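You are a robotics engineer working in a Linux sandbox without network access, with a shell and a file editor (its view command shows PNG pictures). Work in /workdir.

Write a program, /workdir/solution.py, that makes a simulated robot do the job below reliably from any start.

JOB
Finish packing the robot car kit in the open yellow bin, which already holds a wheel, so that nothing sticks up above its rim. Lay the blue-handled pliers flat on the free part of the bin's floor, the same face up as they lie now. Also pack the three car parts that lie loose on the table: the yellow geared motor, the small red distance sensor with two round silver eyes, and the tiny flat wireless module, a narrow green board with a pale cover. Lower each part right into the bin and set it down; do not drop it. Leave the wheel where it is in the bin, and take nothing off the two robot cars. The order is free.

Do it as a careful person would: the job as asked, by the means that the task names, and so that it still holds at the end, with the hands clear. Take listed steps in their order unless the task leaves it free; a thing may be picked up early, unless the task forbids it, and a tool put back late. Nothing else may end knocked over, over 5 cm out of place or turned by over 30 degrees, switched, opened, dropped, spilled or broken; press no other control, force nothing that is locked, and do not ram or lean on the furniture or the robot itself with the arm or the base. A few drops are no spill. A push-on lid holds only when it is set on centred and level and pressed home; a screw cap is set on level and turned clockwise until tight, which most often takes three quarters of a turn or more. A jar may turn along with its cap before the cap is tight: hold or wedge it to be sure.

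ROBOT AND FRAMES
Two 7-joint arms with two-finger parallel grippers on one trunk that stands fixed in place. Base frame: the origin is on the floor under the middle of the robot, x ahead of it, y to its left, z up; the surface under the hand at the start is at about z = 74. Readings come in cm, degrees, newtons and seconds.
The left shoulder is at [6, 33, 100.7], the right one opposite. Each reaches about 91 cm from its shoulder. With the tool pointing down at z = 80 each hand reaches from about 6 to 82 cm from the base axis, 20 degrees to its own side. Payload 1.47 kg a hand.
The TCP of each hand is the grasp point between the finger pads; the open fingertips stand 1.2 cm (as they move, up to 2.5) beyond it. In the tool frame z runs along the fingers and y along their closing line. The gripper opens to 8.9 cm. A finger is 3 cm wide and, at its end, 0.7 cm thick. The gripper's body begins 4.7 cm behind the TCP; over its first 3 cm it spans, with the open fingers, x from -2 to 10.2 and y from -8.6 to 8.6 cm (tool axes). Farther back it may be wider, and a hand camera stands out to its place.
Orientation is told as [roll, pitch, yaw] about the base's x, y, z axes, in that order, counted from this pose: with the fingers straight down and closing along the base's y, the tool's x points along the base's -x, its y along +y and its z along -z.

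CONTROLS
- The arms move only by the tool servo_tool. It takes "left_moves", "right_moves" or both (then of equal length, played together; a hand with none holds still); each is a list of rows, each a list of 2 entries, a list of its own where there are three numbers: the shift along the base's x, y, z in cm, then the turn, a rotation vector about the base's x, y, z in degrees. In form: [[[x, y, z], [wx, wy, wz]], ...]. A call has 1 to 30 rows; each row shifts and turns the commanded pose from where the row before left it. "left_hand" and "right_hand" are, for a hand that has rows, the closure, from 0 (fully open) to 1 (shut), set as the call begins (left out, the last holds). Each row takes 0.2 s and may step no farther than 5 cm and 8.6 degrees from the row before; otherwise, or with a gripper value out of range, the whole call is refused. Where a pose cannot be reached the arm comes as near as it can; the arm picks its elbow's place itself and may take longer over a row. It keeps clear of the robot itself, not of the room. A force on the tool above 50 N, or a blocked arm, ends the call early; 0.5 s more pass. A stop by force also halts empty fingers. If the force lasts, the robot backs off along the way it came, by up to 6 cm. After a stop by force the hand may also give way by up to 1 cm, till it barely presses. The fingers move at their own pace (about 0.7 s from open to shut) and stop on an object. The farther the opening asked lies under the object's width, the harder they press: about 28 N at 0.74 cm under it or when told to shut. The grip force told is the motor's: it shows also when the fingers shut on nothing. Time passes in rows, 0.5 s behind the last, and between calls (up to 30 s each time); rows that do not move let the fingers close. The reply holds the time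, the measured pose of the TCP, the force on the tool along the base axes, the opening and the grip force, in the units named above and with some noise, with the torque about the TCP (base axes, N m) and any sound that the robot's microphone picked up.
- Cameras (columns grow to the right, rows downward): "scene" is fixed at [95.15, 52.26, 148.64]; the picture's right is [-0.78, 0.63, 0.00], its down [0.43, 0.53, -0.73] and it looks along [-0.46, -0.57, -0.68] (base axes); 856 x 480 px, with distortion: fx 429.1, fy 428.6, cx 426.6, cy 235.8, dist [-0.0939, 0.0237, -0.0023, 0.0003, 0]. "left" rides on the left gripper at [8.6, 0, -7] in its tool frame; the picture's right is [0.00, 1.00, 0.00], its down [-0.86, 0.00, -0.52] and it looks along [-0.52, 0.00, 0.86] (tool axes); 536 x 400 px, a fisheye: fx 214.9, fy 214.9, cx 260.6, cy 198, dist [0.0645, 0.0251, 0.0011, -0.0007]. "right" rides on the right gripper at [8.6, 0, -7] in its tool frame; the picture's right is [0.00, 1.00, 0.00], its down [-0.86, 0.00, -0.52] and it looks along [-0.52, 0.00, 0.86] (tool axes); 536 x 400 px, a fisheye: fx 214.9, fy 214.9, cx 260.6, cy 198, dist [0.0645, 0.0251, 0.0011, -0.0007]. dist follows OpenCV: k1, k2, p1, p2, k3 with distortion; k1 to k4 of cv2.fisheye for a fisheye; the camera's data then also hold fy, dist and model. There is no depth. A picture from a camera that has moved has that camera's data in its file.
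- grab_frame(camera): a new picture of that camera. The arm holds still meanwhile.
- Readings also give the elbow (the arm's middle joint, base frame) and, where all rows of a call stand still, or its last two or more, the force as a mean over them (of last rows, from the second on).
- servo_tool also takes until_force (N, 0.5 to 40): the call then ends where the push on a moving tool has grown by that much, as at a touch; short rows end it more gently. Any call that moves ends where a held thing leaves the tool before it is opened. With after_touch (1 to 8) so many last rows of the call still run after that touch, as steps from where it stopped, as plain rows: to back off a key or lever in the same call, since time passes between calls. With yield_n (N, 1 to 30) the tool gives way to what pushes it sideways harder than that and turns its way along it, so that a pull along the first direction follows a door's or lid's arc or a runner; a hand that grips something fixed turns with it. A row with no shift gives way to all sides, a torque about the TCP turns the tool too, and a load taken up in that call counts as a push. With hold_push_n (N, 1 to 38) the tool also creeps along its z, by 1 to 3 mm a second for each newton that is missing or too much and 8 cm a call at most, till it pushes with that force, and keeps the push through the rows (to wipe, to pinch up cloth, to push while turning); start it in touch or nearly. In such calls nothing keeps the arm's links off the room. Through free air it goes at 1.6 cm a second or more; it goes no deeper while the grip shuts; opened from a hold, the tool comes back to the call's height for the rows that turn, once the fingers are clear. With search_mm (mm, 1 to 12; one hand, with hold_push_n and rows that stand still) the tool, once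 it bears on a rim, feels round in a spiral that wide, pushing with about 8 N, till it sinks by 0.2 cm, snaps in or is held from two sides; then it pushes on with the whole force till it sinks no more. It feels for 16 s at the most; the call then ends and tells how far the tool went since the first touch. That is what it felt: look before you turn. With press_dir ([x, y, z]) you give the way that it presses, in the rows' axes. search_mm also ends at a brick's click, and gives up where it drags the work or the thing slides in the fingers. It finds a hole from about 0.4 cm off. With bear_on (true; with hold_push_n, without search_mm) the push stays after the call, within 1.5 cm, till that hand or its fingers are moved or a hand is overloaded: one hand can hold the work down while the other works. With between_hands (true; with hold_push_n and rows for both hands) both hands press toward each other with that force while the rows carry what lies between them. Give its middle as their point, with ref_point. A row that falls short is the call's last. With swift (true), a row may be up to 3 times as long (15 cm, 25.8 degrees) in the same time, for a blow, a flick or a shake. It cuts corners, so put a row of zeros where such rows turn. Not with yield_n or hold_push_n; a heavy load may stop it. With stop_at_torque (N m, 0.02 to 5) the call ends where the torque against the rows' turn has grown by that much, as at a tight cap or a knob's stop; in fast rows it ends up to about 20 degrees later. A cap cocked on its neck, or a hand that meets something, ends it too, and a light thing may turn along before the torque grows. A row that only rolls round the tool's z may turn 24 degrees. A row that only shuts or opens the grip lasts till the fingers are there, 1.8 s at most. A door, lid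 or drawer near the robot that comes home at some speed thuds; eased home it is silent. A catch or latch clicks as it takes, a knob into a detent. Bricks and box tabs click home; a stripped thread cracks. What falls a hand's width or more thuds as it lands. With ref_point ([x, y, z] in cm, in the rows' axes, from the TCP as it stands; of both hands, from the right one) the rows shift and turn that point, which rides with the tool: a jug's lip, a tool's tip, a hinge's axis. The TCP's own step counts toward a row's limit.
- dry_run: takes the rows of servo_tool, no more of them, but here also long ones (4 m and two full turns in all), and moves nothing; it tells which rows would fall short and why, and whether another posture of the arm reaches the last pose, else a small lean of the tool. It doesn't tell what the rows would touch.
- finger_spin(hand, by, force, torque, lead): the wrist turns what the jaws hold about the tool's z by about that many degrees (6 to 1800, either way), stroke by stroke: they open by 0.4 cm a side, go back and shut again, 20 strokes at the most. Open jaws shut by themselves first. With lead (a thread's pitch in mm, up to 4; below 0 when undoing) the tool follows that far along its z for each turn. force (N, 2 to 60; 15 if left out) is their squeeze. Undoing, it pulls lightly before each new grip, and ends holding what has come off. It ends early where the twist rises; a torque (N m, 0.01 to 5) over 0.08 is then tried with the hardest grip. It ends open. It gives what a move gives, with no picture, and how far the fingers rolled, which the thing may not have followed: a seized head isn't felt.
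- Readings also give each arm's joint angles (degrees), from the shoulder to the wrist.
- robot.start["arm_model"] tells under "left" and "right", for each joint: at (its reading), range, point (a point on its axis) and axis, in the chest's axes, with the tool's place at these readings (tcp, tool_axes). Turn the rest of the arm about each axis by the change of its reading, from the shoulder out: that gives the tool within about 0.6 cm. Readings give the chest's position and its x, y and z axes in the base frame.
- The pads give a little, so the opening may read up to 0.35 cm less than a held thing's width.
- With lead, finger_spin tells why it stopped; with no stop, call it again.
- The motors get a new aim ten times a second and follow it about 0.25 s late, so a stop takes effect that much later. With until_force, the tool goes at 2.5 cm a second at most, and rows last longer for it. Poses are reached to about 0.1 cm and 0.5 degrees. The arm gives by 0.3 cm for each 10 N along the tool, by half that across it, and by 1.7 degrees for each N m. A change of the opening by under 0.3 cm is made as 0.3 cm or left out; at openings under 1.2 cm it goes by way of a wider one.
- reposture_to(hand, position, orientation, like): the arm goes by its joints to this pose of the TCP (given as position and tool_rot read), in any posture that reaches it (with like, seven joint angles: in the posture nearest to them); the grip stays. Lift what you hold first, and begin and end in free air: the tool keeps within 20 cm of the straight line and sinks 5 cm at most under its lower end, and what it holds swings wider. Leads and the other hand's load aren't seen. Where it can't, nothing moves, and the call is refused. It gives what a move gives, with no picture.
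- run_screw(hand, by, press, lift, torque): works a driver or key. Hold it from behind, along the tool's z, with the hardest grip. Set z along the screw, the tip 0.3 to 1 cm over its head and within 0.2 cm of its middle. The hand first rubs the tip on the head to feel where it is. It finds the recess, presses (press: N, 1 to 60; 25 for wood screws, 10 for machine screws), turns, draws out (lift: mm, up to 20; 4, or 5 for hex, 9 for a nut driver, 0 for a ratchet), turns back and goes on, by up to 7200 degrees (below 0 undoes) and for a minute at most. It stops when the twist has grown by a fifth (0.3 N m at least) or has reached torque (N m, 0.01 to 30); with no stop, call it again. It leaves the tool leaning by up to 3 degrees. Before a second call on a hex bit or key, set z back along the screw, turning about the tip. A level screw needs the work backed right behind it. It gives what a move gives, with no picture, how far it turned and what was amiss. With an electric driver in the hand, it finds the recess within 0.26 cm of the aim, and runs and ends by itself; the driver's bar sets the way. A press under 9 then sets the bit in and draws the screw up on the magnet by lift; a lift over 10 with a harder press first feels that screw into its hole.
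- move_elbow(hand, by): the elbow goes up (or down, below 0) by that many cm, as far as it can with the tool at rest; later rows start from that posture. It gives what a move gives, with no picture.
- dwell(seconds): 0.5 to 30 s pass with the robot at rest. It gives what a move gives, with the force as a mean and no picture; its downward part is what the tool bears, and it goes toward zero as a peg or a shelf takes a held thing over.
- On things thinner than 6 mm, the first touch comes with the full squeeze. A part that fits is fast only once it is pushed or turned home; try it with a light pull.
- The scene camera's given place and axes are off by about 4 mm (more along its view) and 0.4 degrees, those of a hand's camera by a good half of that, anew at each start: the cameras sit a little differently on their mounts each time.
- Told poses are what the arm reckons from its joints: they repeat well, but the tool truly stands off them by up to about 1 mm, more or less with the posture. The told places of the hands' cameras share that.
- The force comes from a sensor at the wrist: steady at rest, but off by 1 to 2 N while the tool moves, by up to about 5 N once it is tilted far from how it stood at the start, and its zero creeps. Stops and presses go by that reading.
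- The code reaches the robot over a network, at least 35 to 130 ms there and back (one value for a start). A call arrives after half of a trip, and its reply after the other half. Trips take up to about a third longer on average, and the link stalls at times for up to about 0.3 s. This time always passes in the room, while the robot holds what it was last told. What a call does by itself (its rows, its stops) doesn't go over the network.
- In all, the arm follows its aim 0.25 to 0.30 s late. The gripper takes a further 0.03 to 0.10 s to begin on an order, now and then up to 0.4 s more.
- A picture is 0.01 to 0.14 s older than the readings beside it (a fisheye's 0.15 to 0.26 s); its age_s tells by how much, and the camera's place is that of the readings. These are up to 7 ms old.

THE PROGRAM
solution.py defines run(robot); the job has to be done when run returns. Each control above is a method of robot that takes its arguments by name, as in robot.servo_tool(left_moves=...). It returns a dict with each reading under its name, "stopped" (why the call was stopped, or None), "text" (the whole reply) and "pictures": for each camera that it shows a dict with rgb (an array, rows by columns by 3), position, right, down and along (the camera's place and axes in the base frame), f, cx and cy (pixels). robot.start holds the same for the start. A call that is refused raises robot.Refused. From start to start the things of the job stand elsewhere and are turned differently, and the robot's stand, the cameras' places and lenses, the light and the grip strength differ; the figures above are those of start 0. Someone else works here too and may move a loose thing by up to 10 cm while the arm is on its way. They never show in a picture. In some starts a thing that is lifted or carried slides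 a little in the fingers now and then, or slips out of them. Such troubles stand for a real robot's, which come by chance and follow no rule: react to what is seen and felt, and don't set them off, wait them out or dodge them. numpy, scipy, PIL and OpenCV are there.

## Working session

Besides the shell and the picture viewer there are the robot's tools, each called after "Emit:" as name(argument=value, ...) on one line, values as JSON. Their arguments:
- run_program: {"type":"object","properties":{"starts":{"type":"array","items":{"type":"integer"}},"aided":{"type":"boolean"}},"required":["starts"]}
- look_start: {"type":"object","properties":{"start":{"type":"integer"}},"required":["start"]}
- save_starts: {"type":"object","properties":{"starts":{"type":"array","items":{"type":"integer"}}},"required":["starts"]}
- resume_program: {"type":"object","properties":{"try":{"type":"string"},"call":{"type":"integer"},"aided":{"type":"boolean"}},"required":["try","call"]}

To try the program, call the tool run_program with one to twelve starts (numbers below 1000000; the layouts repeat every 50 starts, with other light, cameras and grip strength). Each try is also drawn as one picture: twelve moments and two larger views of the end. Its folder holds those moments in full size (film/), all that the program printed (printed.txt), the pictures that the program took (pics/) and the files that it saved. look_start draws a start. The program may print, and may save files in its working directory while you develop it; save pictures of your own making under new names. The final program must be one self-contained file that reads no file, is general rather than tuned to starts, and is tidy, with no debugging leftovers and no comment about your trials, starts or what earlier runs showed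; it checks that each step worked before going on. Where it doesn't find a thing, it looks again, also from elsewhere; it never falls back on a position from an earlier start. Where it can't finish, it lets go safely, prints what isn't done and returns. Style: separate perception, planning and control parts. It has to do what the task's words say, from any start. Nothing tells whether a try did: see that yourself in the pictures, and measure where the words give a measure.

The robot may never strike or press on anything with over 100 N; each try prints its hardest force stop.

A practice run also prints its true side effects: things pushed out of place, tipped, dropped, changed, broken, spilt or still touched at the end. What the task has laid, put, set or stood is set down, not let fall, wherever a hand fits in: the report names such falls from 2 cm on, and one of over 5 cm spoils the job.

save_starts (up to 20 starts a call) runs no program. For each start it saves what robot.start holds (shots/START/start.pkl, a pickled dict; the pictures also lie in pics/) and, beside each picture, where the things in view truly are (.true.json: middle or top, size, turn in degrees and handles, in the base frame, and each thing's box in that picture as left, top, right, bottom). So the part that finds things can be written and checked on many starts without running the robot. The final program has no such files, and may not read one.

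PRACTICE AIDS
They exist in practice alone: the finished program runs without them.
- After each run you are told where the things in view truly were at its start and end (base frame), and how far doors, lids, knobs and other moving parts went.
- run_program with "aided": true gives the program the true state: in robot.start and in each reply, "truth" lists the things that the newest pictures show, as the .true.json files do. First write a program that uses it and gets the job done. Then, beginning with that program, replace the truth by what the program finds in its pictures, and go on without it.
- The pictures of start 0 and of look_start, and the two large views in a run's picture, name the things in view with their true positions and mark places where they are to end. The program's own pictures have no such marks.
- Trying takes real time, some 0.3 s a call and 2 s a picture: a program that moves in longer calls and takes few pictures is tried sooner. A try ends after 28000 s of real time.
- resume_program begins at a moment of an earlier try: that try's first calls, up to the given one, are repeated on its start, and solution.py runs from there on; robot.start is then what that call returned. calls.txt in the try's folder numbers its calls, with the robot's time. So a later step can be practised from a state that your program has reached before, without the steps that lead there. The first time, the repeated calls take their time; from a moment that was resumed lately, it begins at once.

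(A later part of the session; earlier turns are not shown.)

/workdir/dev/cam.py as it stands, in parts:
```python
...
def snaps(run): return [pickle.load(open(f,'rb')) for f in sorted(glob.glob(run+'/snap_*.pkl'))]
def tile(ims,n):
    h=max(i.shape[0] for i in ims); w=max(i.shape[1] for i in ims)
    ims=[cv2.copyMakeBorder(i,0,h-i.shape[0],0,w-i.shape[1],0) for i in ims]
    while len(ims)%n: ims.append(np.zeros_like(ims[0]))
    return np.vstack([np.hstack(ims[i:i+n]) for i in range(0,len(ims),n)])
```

```bash
cd /workdir; ls; ls runs dev; cat dev/base.py; cat dev/cam.py; cat dev/fit.py; cat truth.py
```

```text
dev
pics
runs
shots
solution.py
start0
truth.py
dev:
__pycache__
base.py
cam.py
fit.py

runs:
002_start0
003_start0
004_start0
005_start1
005_start15
005_start2
005_start7
006_start7
007_start0
008_start0
009_start1
010_start0
010_start12
010_start13
010_start14
010_start16
010_start17
010_start18
010_start3
010_start4
010_start6
010_start8
import numpy as np, cv2, pickle, os
from scipy.spatial.transform import Rotation as Rot
R0=np.diag([-1.,1.,-1.])
def rpy2R(rpy): return Rot.from_euler('xyz',rpy,degrees=True).as_matrix()@R0
def R2rpy(R): return Rot.from_matrix(R@R0.T).as_euler('xyz',degrees=True)
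class Bot:
    def __init__(s,robot):
        s.r=robot; s.last=robot.start; s.n=0; s.log=[]
    def pose(s,h): return np.array(s.last[h+'_position'],float), rpy2R(s.last[h+'_tool_rot'])
    def rows(s,h,p,R,step=4.5,astep=8):
        p0,Ra=s.pose(h); d=np.array(p)-p0; w=Rot.from_matrix(R@Ra.T).as_rotvec(degrees=True)
        n=int(max(1,np.ceil(np.linalg.norm(d)/step),np.ceil(np.linalg.norm(w)/astep)))
        return [[(d/n).tolist(),(w/n).tolist()]]*n
    def move(s,h,p,rpy=None,R=None,grip=None,step=4.5,astep=8,**kw):
        if R is None: R=rpy2R(rpy) if rpy is not None else s.pose(h)[1]
        rows=s.rows(h,p,R,step,astep)
        while rows:
            a={h+'_moves':rows[:30]}; rows=rows[30:]
            if grip is not None: a[h+'_hand']=grip
            s.last=s.r.servo_tool(**a,**kw)
            if s.last['stopped']: break
        s.show(h,'move %s'%np.round(p,1))
        return s.last
    def show(s,h,tag=''):
        l=s.last; print(tag,h,'t',l['t'],l[h+'_position'],l[h+'_tool_rot'],'F',l[h+'_force'],'w',l[h+'_grip_width'],l[h+'_grip_force'],'q',l[h+'_joint angles'],l['stopped'],list(l.get('pictures',{})))
    def grip(s,h,w,n=4):
        s.last=s.r.servo_tool(**{h+'_moves':[[[0,0,0],[0,0,0]]]*n,h+'_hand':float(np.clip(1-w/8.9,0,1))}); s.show(h,'grip %.1f'%w)
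    def snap(s,c,tag):
        r=s.r.grab_frame(camera=c)
        d=dict(r['pictures'][c]); d['tag']=tag; d['state']={k:v for k,v in s.last.items() if k not in('pictures','text')}; d['truth']=r.get('truth')
        pickle.dump(d,open('snap_%03d_%s_%s.pkl'%(s.n,c,tag),'wb')); s.n+=1
        return r

class Chain:
    def __init__(s,start,h):
        m=start['arm_model'][h]; C=np.array(start['chest axes']).T; o=np.array(start['chest position'])
        s.at=np.radians(m['at']); s.lim=np.radians(m['range']); s.pt=np.array(m['point'])@C.T+o; s.ax=np.array(m['axis'])@C.T
        s.ax/=np.linalg.norm(s.ax,axis=1)[:,None]
        s.tcp=C@np.array(m['tcp'])+o; s.R=Rot.from_matrix(C@np.array(m['tool_axes']).T).as_matrix()
    def fk(s,q):
        M=np.eye(3); t=np.zeros(3); P=np.zeros((7,3)); A=np.zeros((7,3))
        Rs=Rot.from_rotvec(s.ax*(q-s.at)[:,None]).as_matrix()
        for i in range(7):
            P[i]=M@s.pt[i]+t; A[i]=M@s.ax[i]; M=M@Rs[i]; t=P[i]-M@s.pt[i]
        return M@s.tcp+t, M@s.R, P, A
    def ik(s,p,R,q0=None):
        from scipy.optimize import least_squares
        d=np.array(p)-s.pt[0]; az=np.arctan2(d[1],d[0])*s.ax[0][2]
        best=None
        for q7 in ((-2,0,2) if q0 is None else (None,)):
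            q=np.array([az,0.3*1,0,1.6,0,1.2,q7]) if q0 is None else np.array(q0)
            def f(q):
                a,B,_,_=s.fk(q); return np.r_[a-p,20*Rot.from_matrix(B@R.T).as_rotvec(),0.05*q[2]]
            r=least_squares(f,np.clip(q,s.lim[:,0]+.06,s.lim[:,1]-.06),bounds=(s.lim[:,0]+.05,s.lim[:,1]-.05),max_nfev=60)
            if best is None or r.cost<best.cost: best=r
        return best.x,np.linalg.norm(best.fun[:6])
def repo(b,h,p,rpy=None,R=None):
    if R is None: R=rpy2R(rpy)
    if not hasattr(b,'ch'): b.ch={k:Chain(b.r.start,k) for k in('left','right')}
    q,e=b.ch[h].ik(np.array(p,float),R)
    try:
        b.last=b.r.reposture_to(hand=h,position=[float(x) for x in p],orientation=R2rpy(R).tolist(),like=np.degrees(q).tolist())
        b.show(h,'repo %s want %s e %.2f'%(p,np.degrees(q).round(),e))
    except b.r.Refused as x: print('REFUSED',p,rpy,np.degrees(q).round(),e,x)
Bot.repo=repo
def thing(r,n):
    for t in r.get('truth',[]):
        if t['name']==n and 'centre' in t: return t
def ori(yaw,tilt=0,lean=0): return Rot.from_euler('ZYX',[yaw,tilt,lean],degrees=True).as_matrix()@R0
def tipz(w): return 1.2+np.sqrt(5.5**2-(w/2-.9)**2)-4.2
def short(b,h,tag):
    l=b.last; print(tag,l[h+'_position'],'F',l[h+'_force'],'w',l[h+'_grip_width'],l[h+'_grip_force'],'T',l[h+'_ft_torque'],(l['stopped'] or '')[:18])
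def tell(b,cam,*names):
    r=b.snap(cam,'t')
    for n in names:
        t=thing(r,n); print('   ',n,t and (t['centre'],t['yaw'],t['tilt']))
    return r
def touch(b,h,d=1.5,f=2,step=0.08):
    b.last=b.r.servo_tool(**{h+'_moves':[[[0,0,-step],[0,0,0]]]*int(d/step)},until_force=f); short(b,h,'touch')
import numpy as np, cv2, pickle, glob
def project(c,P):
    P=np.asarray(P,float); sh=P.shape[:-1]
    d=P.reshape(-1,3)-np.asarray(c['position'])
    x=d@np.asarray(c['right']); y=d@np.asarray(c['down']); z=d@np.asarray(c['along'])
    k=c['dist']
    if c['model']=='fisheye':
        r=np.hypot(x,y)+1e-9; t=np.arctan2(r,z); t2=t*t
        td=t*(1+t2*(k[0]+t2*(k[1]+t2*(k[2]+t2*k[3])))); u=td*x/r; v=td*y/r
    else:
        z=np.maximum(z,1e-3); x=x/z;y=y/z; r2=np.minimum(x*x+y*y,4); g=1+r2*(k[0]+r2*(k[1]+r2*k[4]))
        u=x*g+2*k[2]*x*y+k[3]*(r2+2*x*x); v=y*g+k[2]*(r2+2*y*y)+2*k[3]*x*y
    return np.stack([c['f']*u+c['cx'],c['fy']*v+c['cy']],-1).reshape(sh+(2,))
def plane(c,o,a,b,ra,rb,res):
    A,B=np.meshgrid(np.arange(ra[0],ra[1],res),np.arange(rb[0],rb[1],res))
    P=np.asarray(o)+A[...,None]*np.asarray(a)+B[...,None]*np.asarray(b)
    uv=project(c,P).astype(np.float32)
    return cv2.remap(np.ascontiguousarray(c['rgb'][...,::-1]),uv[...,0],uv[...,1],cv2.INTER_CUBIC)
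def grid(im,ra,rb,res,step=1):
    im=im.copy(); ov=im.copy()
    for a in np.arange(np.ceil(ra[0]),ra[1],step):
        x=int(round((a-ra[0])/res)); cv2.line(ov,(x,0),(x,im.shape[0]),(0,255,0) if a%5 else (0,0,255),1)
        if a%5==0: cv2.putText(im,'%d'%a,(x+2,12),0,0.4,(0,255,255))
    for b in np.arange(np.ceil(rb[0]),rb[1],step):
        y=int(round((b-rb[0])/res)); cv2.line(ov,(0,y),(im.shape[1],y),(0,255,0) if b%5 else (0,0,255),1)
        if b%5==0: cv2.putText(im,'%d'%b,(2,y-2),0,0.4,(0,255,255))
    return cv2.addWeighted(im,0.75,ov,0.25,0)
def snaps(run): return [pickle.load(open(f,'rb')) for f in sorted(glob.glob(run+'/snap_*.pkl'))]
def tile(ims,n):
    h=max(i.shape[0] for i in ims); w=max(i.shape[1] for i in ims)
    ims=[cv2.copyMakeBorder(i,0,h-i.shape[0],0,w-i.shape[1],0) for i in ims]
    while len(ims)%n: ims.append(np.zeros_like(ims[0]))
    return np.vstack([np.hstack(ims[i:i+n]) for i in range(0,len(ims),n)])
import numpy as np
from scipy.spatial.transform import Rotation as Rot
from scipy.optimize import minimize
R0=np.diag([-1.,1.,-1.])
def tipz(w): return 1.35+np.sqrt(5.5**2-(w/2-.9)**2)-4.2
def seg(a,b,n=None):
    a,b=np.array(a,float),np.array(b,float); n=n or int(np.linalg.norm(a-b)/0.5)+2
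    return a+np.linspace(0,1,n)[:,None]*(b-a)
def ring(pts): return np.vstack([seg(pts[i],pts[(i+1)%len(pts)]) for i in range(len(pts))])
def hand(w):
    P=[]; t=tipz(w); hw=5.3+0.42*w; kz=-3.6-0.25*w
    for s in(-1,1):
        for x in(-1.5,1.5):
            P+=[seg([x,s*(w/2+.7),t],[x,s*(w/2+.7),t-1]),seg([x,s*(w/2+1.4),t-1],[x,s*(w/2+1.4),t-4])]
        for x in(-.6,.6):
            P+=[seg([x,s*(w/2+1.4),t-4],[x,s*hw,kz]),seg([x,s*hw,kz],[x,s*5,kz-2.3])]
    for z in np.arange(-4.6,-15.6,-.5):
        u=(-4.6-z)/10.5; a=-2-1.7*u; b=3+.7*u; h=5.25-.55*u*u; c=0.8+1.7*u
        P.append(ring([[a,h-c,z],[a+c,h,z],[b-c,h,z],[b,h-c,z],[b,c-h,z],[b-c,-h,z],[a+c,-h,z],[a,c-h,z]]))
    for y in(-1.6,0,1.6): P.append(ring([[-5.7,y,-8],[-3,y,-8],[-3,y,-11.6],[-5.7,y,-11.6]]))
    for y in(-1.3,0,1.3): P.append(ring([[7.4,y,-7.5],[9.6,y,-6.3],[10.9,y,-8.3],[8.9,y,-9.5]]))
    P.append(seg([3.6,0,-11.3],[8,0,-8.4]))
    P=np.vstack(P); P[:,2]-=t
    return P
BOX=np.array([[6.9,7.5,-11.6,11.6,-1,12.3],[-7.5,-6.9,-11.6,11.6,-1,12.3],[-7,7,11.05,11.6,-1,12.3],[-7,7,9.3,11.1,9.5,11.3],[-7,7,-11.7,-11.05,-1,6.8],[6.3,7.2,-11.7,-11,0,12.5],[-7.2,-6.3,-11.7,-11,0,12.5]])
lo=BOX[:,0::2].copy();hi=BOX[:,1::2].copy()
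def clear(W):
    q=np.maximum(lo-W[:,None],W[:,None]-hi)
    d=np.linalg.norm(np.maximum(q,0),axis=2)+np.minimum(q.max(2),0)
    a=np.hypot(W[:,0]-3.4,W[:,1]-5.5)-3.3; b=W[:,2]-2.9
    return min(d.min(),np.maximum(a,b).min())
def ori(yaw,tilt,lean): return Rot.from_euler('ZYX',[yaw,tilt,lean],degrees=True).as_matrix()@R0
def clr(P,x,y,yaw,tilt,lean,z=0.5):
    W=P@ori(yaw,tilt,lean).T; W[:,2]-=W[:,2].min()
    return clear(W+[x,y,z])
if __name__=='__main__':
    P=hand(2.4); print(len(P))
    import itertools
    for x in (0,1,2,3,4,5):
        for y in (-8.5,-6,-3,0):
            out=[]
            for yaws in ([90],[60,75,105,120],[270],[240,255,285,300],[0,20,340,160,180,200]):
                best=max((clr(P,x,y,a,t,l),a,t,l) for a in yaws for t in (-20,-10,0,10,20,25,30) for l in ((-15,-10,-5,0,5,10,15) if yaws[0] else (0,)))
                out.append('%5.2f %3d %3d %3d'%best)
            print(x,y,' | '.join(out))
import json,glob,pickle,numpy as np
def truth(s):
    out={}
    for c in ['scene','left','right']:
        for t in json.load(open(f'shots/{s}/pics/000_{c}.true.json'))['things']:
            n=t['name']+('_floor' if 'top' in t else '')
            o=out.setdefault(n,dict(t)); o.setdefault('boxes',{})
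            if 'box' in t: o['boxes'][c]=t['box']
    return out
def start(s): return pickle.load(open(f'shots/{s}/start.pkl','rb'))
if __name__=='__main__':
    import os
    S=sorted(int(x) for x in os.listdir('shots'))
    for n in ['parts bin','spare wheel','pliers','geared motor','distance sensor','wireless module']:
        print(n)
        for s in S:
            t=truth(s).get(n)
            print('  ',s,None if t is None else (t['centre'],t['size'],t['yaw'],t['tilt'],t['foot_top_z'],t.get('handles'),list(t['boxes'])))
    for s in S:
        d=start(s); print(s,d['left_position'],d['left_tool_rot'],d['right_position'],d['right_tool_rot'],d['pictures']['scene']['position'],d['pictures']['scene']['f'],d['pictures']['left']['f'],d['chest position'], set(truth(s))-set(truth(0)))
```

```bash
cd /workdir; cat solution.py
```

```text
import sys,os
sys.path.insert(0,'/workdir/dev')
from base import *
def run(robot):
    b=Bot(robot); b.show=lambda *a:None
    def look(h,c,yaw,tilt,tag):
        R=ori(yaw,tilt); b.repo(h,np.array(c)-R@[8.6,0,-7],R=R); return b.snap(h,tag)
    T={}
    def note(r):
        for t in r['truth']:
            if 'centre' in t: T[t['name']]=t
    note(robot.start)
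    B=np.array(T['parts bin']['centre'])
    sh={'left':np.array([6,33]),'right':np.array([6,-33])}
    b.repo('right',[28,-45,110],[0,0,-120])
    for h,sg in(('left',1),('right',-1)):
        for x,y in((50,36),(80,36),(80,11),(50,11)):
            az=np.degrees(np.arctan2(sg*y-sh[h][1],x-6))
            note(look(h,[x,sg*y,108],180+az,31,'survey'))
        for n in ['pliers','geared motor','distance sensor','wireless module']:
            p=np.array(T[n]['centre'])
            if (p[1]>0)!=(h=='left'): continue
            d=p[:2]-sh[h]; r=np.linalg.norm(d); u=d/r; az=np.degrees(np.arctan2(d[1],d[0]))
            far=p[0]-B[0]>35; near=p[0]-B[0]<26 and abs(p[1]-B[1])<24
            look(h,[*(sh[h]+u*min(r,82)),105 if far else 101],180+az,31,n.split()[-1])
            if not far and not near and r<78:
                b.move(h,[*(p[:2]-u*2),84],R=ori(180+az,12)); b.snap(h,'low_'+n.split()[-1]); b.move(h,[*(p[:2]-u*4),94])
        b.grip(h,1.8)
        for yaw,tilt,lean,x,y in (((100,10,-10,1,-5),(180,10,0,4,-3)) if h=='left' else ((-120,10,10,2,-6),)):
            b.repo(h,[B[0]+x,B[1]+y,96],R=ori(yaw,tilt,lean)); b.move(h,[B[0]+x,B[1]+y,92]); b.snap(h,'bin')
        b.move(h,b.pose(h)[0]+[0,0,8])
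        if h=='left': b.repo('left',[28,45,110],[0,0,120])
```

```bash
cd /workdir; cat > /tmp/v.py <<'E'
import sys; sys.path.insert(0,'dev')
from cam import *
S=snaps('runs/010_start13')
print([(i,s['tag']) for i,s in enumerate(S)])
cv2.imwrite('pics/a.png',tile([s['rgb'][...,::-1] for s in S[:12]],3))
E
python3 /tmp/v.py; python3 truth.py | head -130 | cut -c1-110
```

```text
[(0, 'survey'), (1, 'survey'), (2, 'survey'), (3, 'survey'), (4, 'pliers'), (5, 'motor'), (6, 'sensor'), (7, 'low_sensor'), (8, 'module'), (9, 'bin'), (10, 'bin'), (11, 'survey'), (12, 'survey'), (13, 'survey'), (14, 'survey'), (15, 'bin')]
parts bin
   0 ([46.0, 10.0, 80.2], [15.0, 23.5, 12.5], 0.0, 0, [74.0, 86.5], [[46.0, -1.5, 80.5]], ['scene', 'left', 'r
   1 ([31.0, 15.0, 80.2], [15.0, 23.5, 12.5], 0.0, 0, [74.0, 86.5], [[31.0, 3.6, 80.5]], ['scene', 'left', 'ri
   2 ([51.0, 10.0, 80.2], [15.0, 23.5, 12.5], 0.0, 0, [74.0, 86.5], [[51.0, -1.4, 80.5]], ['scene', 'left', 'r
   3 ([46.0, 5.0, 80.2], [15.0, 23.5, 12.5], 0.0, 0, [74.0, 86.5], [[46.0, -6.5, 80.5]], ['scene', 'left', 'ri
   4 ([41.0, 5.0, 80.2], [15.0, 23.5, 12.5], 0.0, 0, [74.0, 86.5], [[41.0, -6.5, 80.5]], ['scene', 'left', 'ri
   5 ([46.0, 10.0, 80.2], [15.0, 23.5, 12.5], 0.0, 0, [74.0, 86.5], [[46.0, -1.5, 80.5]], ['scene', 'left', 'r
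   6 ([41.0, 15.0, 80.2], [15.0, 23.5, 12.5], 0.0, 0, [74.0, 86.5], [[41.0, 3.5, 80.5]], ['scene', 'left', 'ri
   7 ([31.0, 15.0, 80.2], [15.0, 23.5, 12.5], 0.0, 0, [74.0, 86.5], [[31.0, 3.5, 80.5]], ['scene', 'left', 'ri
   8 ([41.0, 10.0, 80.2], [15.0, 23.5, 12.5], 0.0, 0, [74.0, 86.5], [[41.0, -1.4, 80.5]], ['scene', 'left', 'r
   9 ([46.0, 10.0, 80.2], [15.0, 23.5, 12.5], 0.0, 0, [74.0, 86.5], [[46.0, -1.5, 80.5]], ['scene', 'left', 'r
   10 ([41.0, 10.0, 80.2], [15.0, 23.5, 12.5], 0.0, 0, [74.0, 86.5], [[41.0, -1.4, 80.5]], ['scene', 'left', '
   11 ([46.0, 15.0, 80.2], [15.0, 23.5, 12.5], 0.0, 0, [74.0, 86.5], [[46.0, 3.6, 80.5]], ['scene', 'left', 'r
   12 ([41.0, 15.0, 80.2], [15.0, 23.5, 12.5], 0.0, 0, [74.0, 86.5], [[41.0, 3.5, 80.5]], ['scene', 'left', 'r
   13 ([46.0, 10.0, 80.2], [15.0, 23.5, 12.5], 0.0, 0, [74.0, 86.5], [[46.0, -1.4, 80.5]], ['scene', 'left', '
   14 ([46.0, 10.0, 80.2], [15.0, 23.5, 12.5], 0.0, 0, [74.0, 86.5], [[46.0, -1.5, 80.5]], ['scene', 'left', '
   15 ([31.0, 15.0, 80.2], [15.0, 23.5, 12.5], 0.0, 0, [74.0, 86.5], [[31.0, 3.6, 80.5]], ['scene', 'left', 'r
   16 ([41.0, 5.0, 80.2], [15.0, 23.5, 12.5], 0.0, 0, [74.0, 86.5], [[41.0, -6.5, 80.5]], ['scene', 'left', 'r
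   17 ([46.0, 15.0, 80.2], [15.0, 23.5, 12.5], 0.0, 0, [74.0, 86.5], [[46.0, 3.6, 80.5]], ['scene', 'left', 'r
   18 ([46.0, 15.0, 80.2], [15.0, 23.5, 12.5], 0.0, 0, [74.0, 86.5], [[46.0, 3.6, 80.5]], ['scene', 'left', 'r
   19 ([41.0, 5.0, 80.2], [15.0, 23.5, 12.5], 0.0, 0, [74.0, 86.5], [[41.0, -6.5, 80.5]], ['scene', 'left', 'r
spare wheel
   0 ([49.4, 15.5, 75.6], [6.6, 6.6, 2.5], -90.0, 0, [74.4, 76.9], None, ['left', 'right'])
   1 ([34.4, 20.5, 75.6], [6.6, 6.6, 2.5], -90.0, 0, [74.4, 76.9], None, ['left', 'right'])
   2 ([54.4, 15.5, 75.6], [6.6, 6.6, 2.5], -90.0, 0, [74.4, 76.9], None, ['left', 'right'])
   3 ([49.4, 10.5, 75.6], [6.6, 6.6, 2.5], -90.0, 0, [74.4, 76.9], None, ['scene', 'left', 'right'])
   4 ([44.4, 10.5, 75.6], [6.6, 6.6, 2.5], -90.0, 0, [74.4, 76.9], None, ['left', 'right'])
   5 ([49.4, 15.5, 75.6], [6.6, 6.6, 2.5], -90.0, 0, [74.4, 76.9], None, ['left', 'right'])
   6 ([44.4, 20.5, 75.6], [6.6, 6.6, 2.5], -90.0, 0, [74.4, 76.9], None, ['left', 'right'])
   7 ([34.4, 20.5, 75.6], [6.6, 6.6, 2.5], -90.0, 0, [74.4, 76.9], None, ['scene', 'left', 'right'])
   8 ([44.4, 15.5, 75.6], [6.6, 6.6, 2.5], -90.0, 0, [74.4, 76.9], None, ['left', 'right'])
   9 ([49.4, 15.5, 75.6], [6.6, 6.6, 2.5], -90.0, 0, [74.4, 76.9], None, ['scene', 'left', 'right'])
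   10 ([44.4, 15.5, 75.6], [6.6, 6.6, 2.5], -90.0, 0, [74.4, 76.9], None, ['scene', 'left', 'right'])
   11 ([49.4, 20.5, 75.6], [6.6, 6.6, 2.5], -90.0, 0, [74.4, 76.9], None, ['left', 'right'])
   12 ([44.4, 20.5, 75.6], [6.6, 6.6, 2.5], -90.0, 0, [74.4, 76.9], None, ['scene', 'left', 'right'])
   13 ([49.4, 15.5, 75.6], [6.6, 6.6, 2.5], -90.0, 0, [74.4, 76.9], None, ['left', 'right'])
   14 ([49.4, 15.5, 75.6], [6.6, 6.6, 2.5], -90.0, 0, [74.4, 76.9], None, ['scene', 'left', 'right'])
   15 ([34.4, 20.5, 75.6], [6.6, 6.6, 2.5], -90.0, 0, [74.4, 76.9], None, ['left', 'right'])
   16 ([44.4, 10.5, 75.6], [6.6, 6.6, 2.5], -90.0, 0, [74.4, 76.9], None, ['left', 'right'])
   17 ([49.4, 20.5, 75.6], [6.6, 6.6, 2.5], -90.0, 0, [74.4, 76.9], None, ['scene', 'left', 'right'])
   18 ([49.4, 20.5, 75.6], [6.6, 6.6, 2.5], -90.0, 0, [74.4, 76.9], None, ['left', 'right'])
   19 ([44.4, 10.5, 75.6], [6.6, 6.6, 2.5], -90.0, 0, [74.4, 76.9], None, ['scene', 'left', 'right'])
pliers
   0 ([70.7, 2.8, 74.8], [17.3, 4.0, 1.6], 136.0, 1, [73.8, 75.7], [[73.1, -0.5, 74.7]], ['scene', 'left', 'ri
   1 ([55.8, 16.2, 74.8], [17.3, 4.0, 1.6], 180.0, 1, [73.8, 75.7], [[59.8, 15.4, 74.7]], ['scene', 'left', 'r
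   2 ([80.9, 5.7, 74.8], [17.3, 4.0, 1.6], -23.0, 1, [73.8, 75.7], [[77.5, 7.9, 74.7]], ['scene', 'left', 'rig
   3 ([66.7, 7.2, 74.8], [17.3, 4.0, 1.6], -179.0, 1, [73.8, 75.7], [[70.8, 6.5, 74.7]], ['scene', 'left'])
   4 ([54.6, -6.4, 74.8], [17.3, 4.0, 1.6], 82.0, 1, [73.8, 75.7], [[53.3, -10.3, 74.7]], ['scene', 'left', 'r
   5 ([63.9, 10.1, 74.8], [17.3, 4.0, 1.6], -14.0, 1, [73.8, 75.7], [[60.2, 11.9, 74.7]], ['scene', 'left', 'r
   6 ([61.9, 12.7, 74.8], [17.3, 4.0, 1.6], 163.0, 1, [73.8, 75.7], [[65.6, 10.8, 74.7]], ['scene', 'left', 'r
   7 ([54.6, 12.1, 74.8], [17.3, 4.0, 1.6], -1.0, 1, [73.8, 75.7], [[50.6, 12.9, 74.7]], ['scene', 'left', 'ri
   8 ([53.6, 3.9, 74.8], [17.3, 4.0, 1.6], 77.0, 1, [73.8, 75.7], [[51.9, 0.1, 74.7]], ['scene', 'right'])
   9 ([70.7, 4.1, 74.8], [17.3, 4.0, 1.6], 36.0, 1, [73.8, 75.7], [[67.0, 2.4, 74.7]], ['scene', 'left', 'righ
   10 ([63.6, 8.6, 74.8], [17.3, 4.0, 1.6], -1.0, 1, [73.8, 75.7], [[59.6, 9.5, 74.7]], ['scene', 'left', 'rig
   11 ([57.6, 4.5, 74.8], [17.3, 4.0, 1.6], -90.0, 1, [73.8, 75.7], [[58.4, 8.5, 74.7]], ['scene', 'left', 'ri
   12 ([60.4, 4.9, 74.8], [17.3, 4.0, 1.6], -174.0, 1, [73.8, 75.7], [[64.5, 4.6, 74.7]], ['scene', 'left', 'r
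   13 ([59.5, 9.4, 74.8], [17.3, 4.0, 1.6], -91.0, 1, [73.8, 75.7], [[60.4, 13.4, 74.7]], ['scene'])
   14 ([60.4, 6.3, 74.8], [17.3, 4.0, 1.6], 102.0, 1, [73.8, 75.7], [[60.5, 2.2, 74.7]], ['scene', 'left', 'ri
   15 ([52.2, 9.1, 74.8], [17.3, 4.0, 1.6], -49.0, 1, [73.8, 75.7], [[50.1, 12.7, 74.7]], ['scene', 'left', 'r
   16 ([66.1, 10.3, 74.8], [17.3, 4.0, 1.6], -95.0, 1, [73.8, 75.7], [[67.2, 14.2, 74.7]], ['scene', 'left', '
   17 ([70.7, 17.8, 74.8], [17.3, 4.0, 1.6], -90.0, 1, [73.8, 75.7], [[71.5, 21.8, 74.7]], ['scene', 'left', '
   18 ([67.3, 13.3, 74.8], [17.3, 4.0, 1.6], 79.0, 1, [73.8, 75.7], [[65.7, 9.5, 74.7]], ['scene', 'left', 'ri
   19 ([58.5, 0.3, 74.8], [17.3, 4.0, 1.6], 157.0, 1, [73.8, 75.7], [[61.9, -1.9, 74.7]], ['scene', 'left', 'r
geared motor
   0 ([44.5, -20.7, 75.1], [1.8, 6.4, 2.2], -172.0, 0, [74.0, 76.2], None, ['scene', 'left', 'right'])
   1 ([37.5, -11.6, 75.1], [1.8, 6.4, 2.2], 157.0, 0, [74.0, 76.2], None, ['scene', 'left', 'right'])
   2 ([54.1, -30.4, 75.1], [1.8, 6.4, 2.2], -66.0, 0, [74.0, 76.2], None, ['scene', 'left', 'right'])
   3 ([57.7, -22.3, 75.1], [1.8, 6.4, 2.2], -178.0, 0, [74.0, 76.2], None, ['scene', 'left', 'right'])
   4 ([35.6, -16.3, 75.1], [1.8, 6.4, 2.2], -104.0, 0, [74.0, 76.2], None, ['scene', 'left', 'right'])
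   5 ([47.2, -36.6, 75.1], [1.8, 6.4, 2.2], -145.0, 0, [74.0, 76.2], None, ['scene', 'left', 'right'])
   6 ([43.3, -24.2, 75.1], [1.8, 6.4, 2.2], 122.0, 0, [74.0, 76.2], None, ['scene', 'left', 'right'])
   7 ([35.1, -17.1, 75.1], [1.8, 6.4, 2.2], -50.0, 0, [74.0, 76.2], None, ['scene', 'left', 'right'])
   8 ([61.8, -1.8, 75.1], [1.8, 6.4, 2.2], 124.0, 0, [74.0, 76.2], None, ['scene', 'left', 'right'])
   9 ([47.5, -33.5, 75.1], [1.8, 6.4, 2.2], 21.0, 0, [74.0, 76.2], None, ['scene', 'left', 'right'])
   10 ([35.9, -11.8, 75.1], [1.8, 6.4, 2.2], -144.0, 0, [74.0, 76.2], None, ['scene', 'left', 'right'])
   11 ([43.4, -8.5, 75.1], [1.8, 6.4, 2.2], -55.0, 0, [74.0, 76.2], None, ['scene', 'left', 'right'])
   12 ([37.4, -13.1, 75.1], [1.8, 6.4, 2.2], -88.0, 0, [74.0, 76.2], None, ['scene', 'left', 'right'])
   13 ([69.5, 1.2, 75.1], [1.8, 6.4, 2.2], -174.0, 0, [74.0, 76.2], None, ['scene', 'left', 'right'])
   14 ([57.5, -26.0, 75.1], [1.8, 6.4, 2.2], -161.0, 0, [74.0, 76.2], None, ['scene', 'left', 'right'])
   15 ([29.4, -20.4, 75.1], [1.8, 6.4, 2.2], -42.0, 0, [74.0, 76.2], None, ['scene', 'left', 'right'])
   16 ([36.8, -13.2, 75.1], [1.8, 6.4, 2.2], 4.0, 0, [74.0, 76.2], None, ['scene', 'left', 'right'])
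   17 ([42.4, -2.2, 75.1], [1.8, 6.4, 2.2], -125.0, 0, [74.0, 76.2], None, ['scene', 'left', 'right'])
   18 ([43.8, -4.6, 75.1], [1.8, 6.4, 2.2], -121.0, 0, [74.0, 76.2], None, ['scene', 'left', 'right'])
   19 ([41.4, -40.2, 75.1], [1.8, 6.4, 2.2], -106.0, 0, [74.0, 76.2], None, ['scene', 'left', 'right'])
distance sensor
   0 ([79.8, -9.9, 74.9], [4.5, 1.7, 2.1], 125.0, 17, [73.5, 76.2], None, ['scene', 'right'])
   1 ([61.4, 0.4, 74.9], [4.5, 1.7, 2.1], 161.0, 17, [73.5, 76.2], None, ['scene', 'left', 'right'])
   2 ([82.8, -12.6, 74.9], [4.5, 1.7, 2.1], 52.0, 17, [73.5, 76.2], None, ['scene', 'right'])
   3 ([83.2, 9.3, 74.9], [4.5, 1.7, 2.1], 1.0, 17, [73.5, 76.2], None, ['scene', 'left'])
   4 ([74.9, -9.8, 74.9], [4.5, 1.7, 2.1], -147.0, 17, [73.5, 76.2], None, ['scene', 'left', 'right'])
   5 ([79.6, 1.6, 74.9], [4.5, 1.7, 2.1], -83.0, 17, [73.5, 76.2], None, ['scene', 'left', 'right'])
   6 ([75.0, 14.9, 74.9], [4.5, 1.7, 2.1], -47.0, 17, [73.5, 76.2], None, ['scene', 'left', 'right'])
   7 ([61.5, -14.4, 74.9], [4.5, 1.7, 2.1], -67.0, 17, [73.5, 76.2], None, ['scene', 'left', 'right'])
   8 ([72.5, 3.9, 74.9], [4.5, 1.7, 2.1], 110.0, 17, [73.5, 76.2], None, ['scene', 'left', 'right'])
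   9 ([79.9, -15.3, 74.9], [4.5, 1.7, 2.1], 96.0, 17, [73.5, 76.2], None, ['scene', 'right'])
   10 ([72.7, -11.4, 74.9], [4.5, 1.7, 2.1], 26.0, 17, [73.5, 76.2], None, ['scene', 'right'])
   11 ([77.1, 6.2, 74.9], [4.5, 1.7, 2.1], -91.0, 17, [73.5, 76.2], None, ['scene', 'left', 'right'])
   12 ([76.8, 13.4, 74.9], [4.5, 1.7, 2.1], -51.0, 17, [73.5, 76.2], None, ['scene', 'left', 'right'])
   13 ([76.1, 20.9, 74.9], [4.5, 1.7, 2.1], 134.0, 17, [73.5, 76.2], None, ['scene', 'left'])
   14 ([78.4, -21.3, 74.9], [4.5, 1.7, 2.1], -119.0, 17, [73.5, 76.2], None, ['scene', 'right'])
   15 ([62.3, -4.3, 74.9], [4.5, 1.7, 2.1], 109.0, 17, [73.5, 76.2], None, ['scene', 'left', 'right'])
   16 ([78.5, 3.7, 74.9], [4.5, 1.7, 2.1], 88.0, 17, [73.5, 76.2], None, ['scene', 'left', 'right'])
   17 ([77.1, 16.7, 74.9], [4.5, 1.7, 2.1], 76.0, 17, [73.5, 76.2], None, ['scene', 'left'])
   18 ([78.1, 11.3, 74.9], [4.5, 1.7, 2.1], 18.0, 17, [73.5, 76.2], None, ['scene', 'left', 'right'])
   19 ([73.5, -6.4, 74.9], [4.5, 1.7, 2.1], 36.0, 17, [73.5, 76.2], None, ['scene', 'left', 'right'])
wireless module
   0 ([76.0, 24.9, 74.3], [4.1, 2.5, 0.5], 48.0, 0, [74.0, 74.5], None, ['scene', 'left', 'right'])
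   1 ([79.6, 14.2, 74.3], [4.1, 2.5, 0.5], 12.0, 0, [74.0, 74.5], None, ['scene', 'left'])
   2 ([91.6, 22.0, 74.3], [4.1, 2.5, 0.5], -131.0, 0, [74.0, 74.5], None, ['scene', 'left'])
   3 ([75.2, 22.2, 74.3], [4.1, 2.5, 0.5], -4.0, 0, [74.0, 74.5], None, ['scene', 'left', 'right'])
   4 ([74.0, 15.6, 74.3], [4.1, 2.5, 0.5], 146.0, 0, [74.0, 74.5], None, ['scene', 'left'])
   5 ([81.8, 17.3, 74.3], [4.1, 2.5, 0.5], 130.0, 0, [74.0, 74.5], None, ['scene', 'left'])
   6 ([83.6, 5.0, 74.3], [4.1, 2.5, 0.5], 94.0, 0, [74.0, 74.5], None, ['scene', 'left', 'right'])
   7 ([75.8, 18.4, 74.3], [4.1, 2.5, 0.5], 10.0, 0, [74.0, 74.5], None, ['scene', 'left'])
   8 ([70.5, 23.1, 74.3], [4.1, 2.5, 0.5], 168.0, 0, [74.0, 74.5], None, ['scene', 'left', 'right'])
   9 ([75.8, 33.9, 74.3], [4.1, 2.5, 0.5], -152.0, 0, [74.0, 74.5], None, ['scene', 'left', 'right'])
   10 ([71.7, 35.2, 74.3], [4.1, 2.5, 0.5], 126.0, 0, [74.0, 74.5], None, ['scene', 'left', 'right'])
   11 ([75.4, 42.1, 74.3], [4.1, 2.5, 0.5], 22.0, 0, [74.0, 74.5], None, ['scene', 'left', 'right'])
   12 ([84.4, 26.0, 74.3], [4.1, 2.5, 0.5], -148.0, 0, [74.0, 74.5], None, ['scene', 'left'])
   13 ([83.0, 15.4, 74.3], [4.1, 2.5, 0.5], 6.0, 0, [74.0, 74.5], None, ['scene', 'left'])
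   14 ([79.3, 6.7, 74.3], [4.1, 2.5, 0.5], -118.0, 0, [74.0, 74.5], None, ['scene', 'left'])
   15 ([81.4, 11.9, 74.3], [4.1, 2.5, 0.5], 153.0, 0, [74.0, 74.5], None, ['scene', 'left', 'right'])
   16 ([74.7, -2.2, 74.3], [4.1, 2.5, 0.5], -111.0, 0, [74.0, 74.5], None, ['scene', 'left', 'right'])
   17 ([82.1, 12.3, 74.3], [4.1, 2.5, 0.5], -88.0, 0, [74.0, 74.5], None, ['scene', 'right'])
   18 ([86.2, 6.6, 74.3], [4.1, 2.5, 0.5], -101.0, 0, [74.0, 74.5], None, ['scene', 'left', 'right'])
   19 ([71.8, 23.2, 74.3], [4.1, 2.5, 0.5], -71.0, 0, [74.0, 74.5], None, ['scene', 'left', 'right'])
0 [34.46, 18.56, 117.47] [0.0, 0.1, 0.0] [37.29, -11.97, 117.77] [0.0, 0.0, 0.0] [ 95.15  52.26 148.64] 429.1 
1 [33.03, 21.11, 114.85] [0.1, 0.0, 0.1] [38.15, -9.05, 109.48] [0.1, 0.0, -0.2] [103.85 -79.39 160.29] 605.8 
2 [41.91, 19.58, 107.79] [0.0, -0.1, -0.1] [36.94, -12.88, 108.2] [-0.1, 0.0, 0.1] [100.76 -57.08 150.76] 548.
3 [33.05, 21.0, 112.51] [0.0, 0.0, 0.0] [35.76, -16.03, 109.78] [0.0, -0.1, 0.0] [ 80.13  58.87 143.52] 474.6 
```

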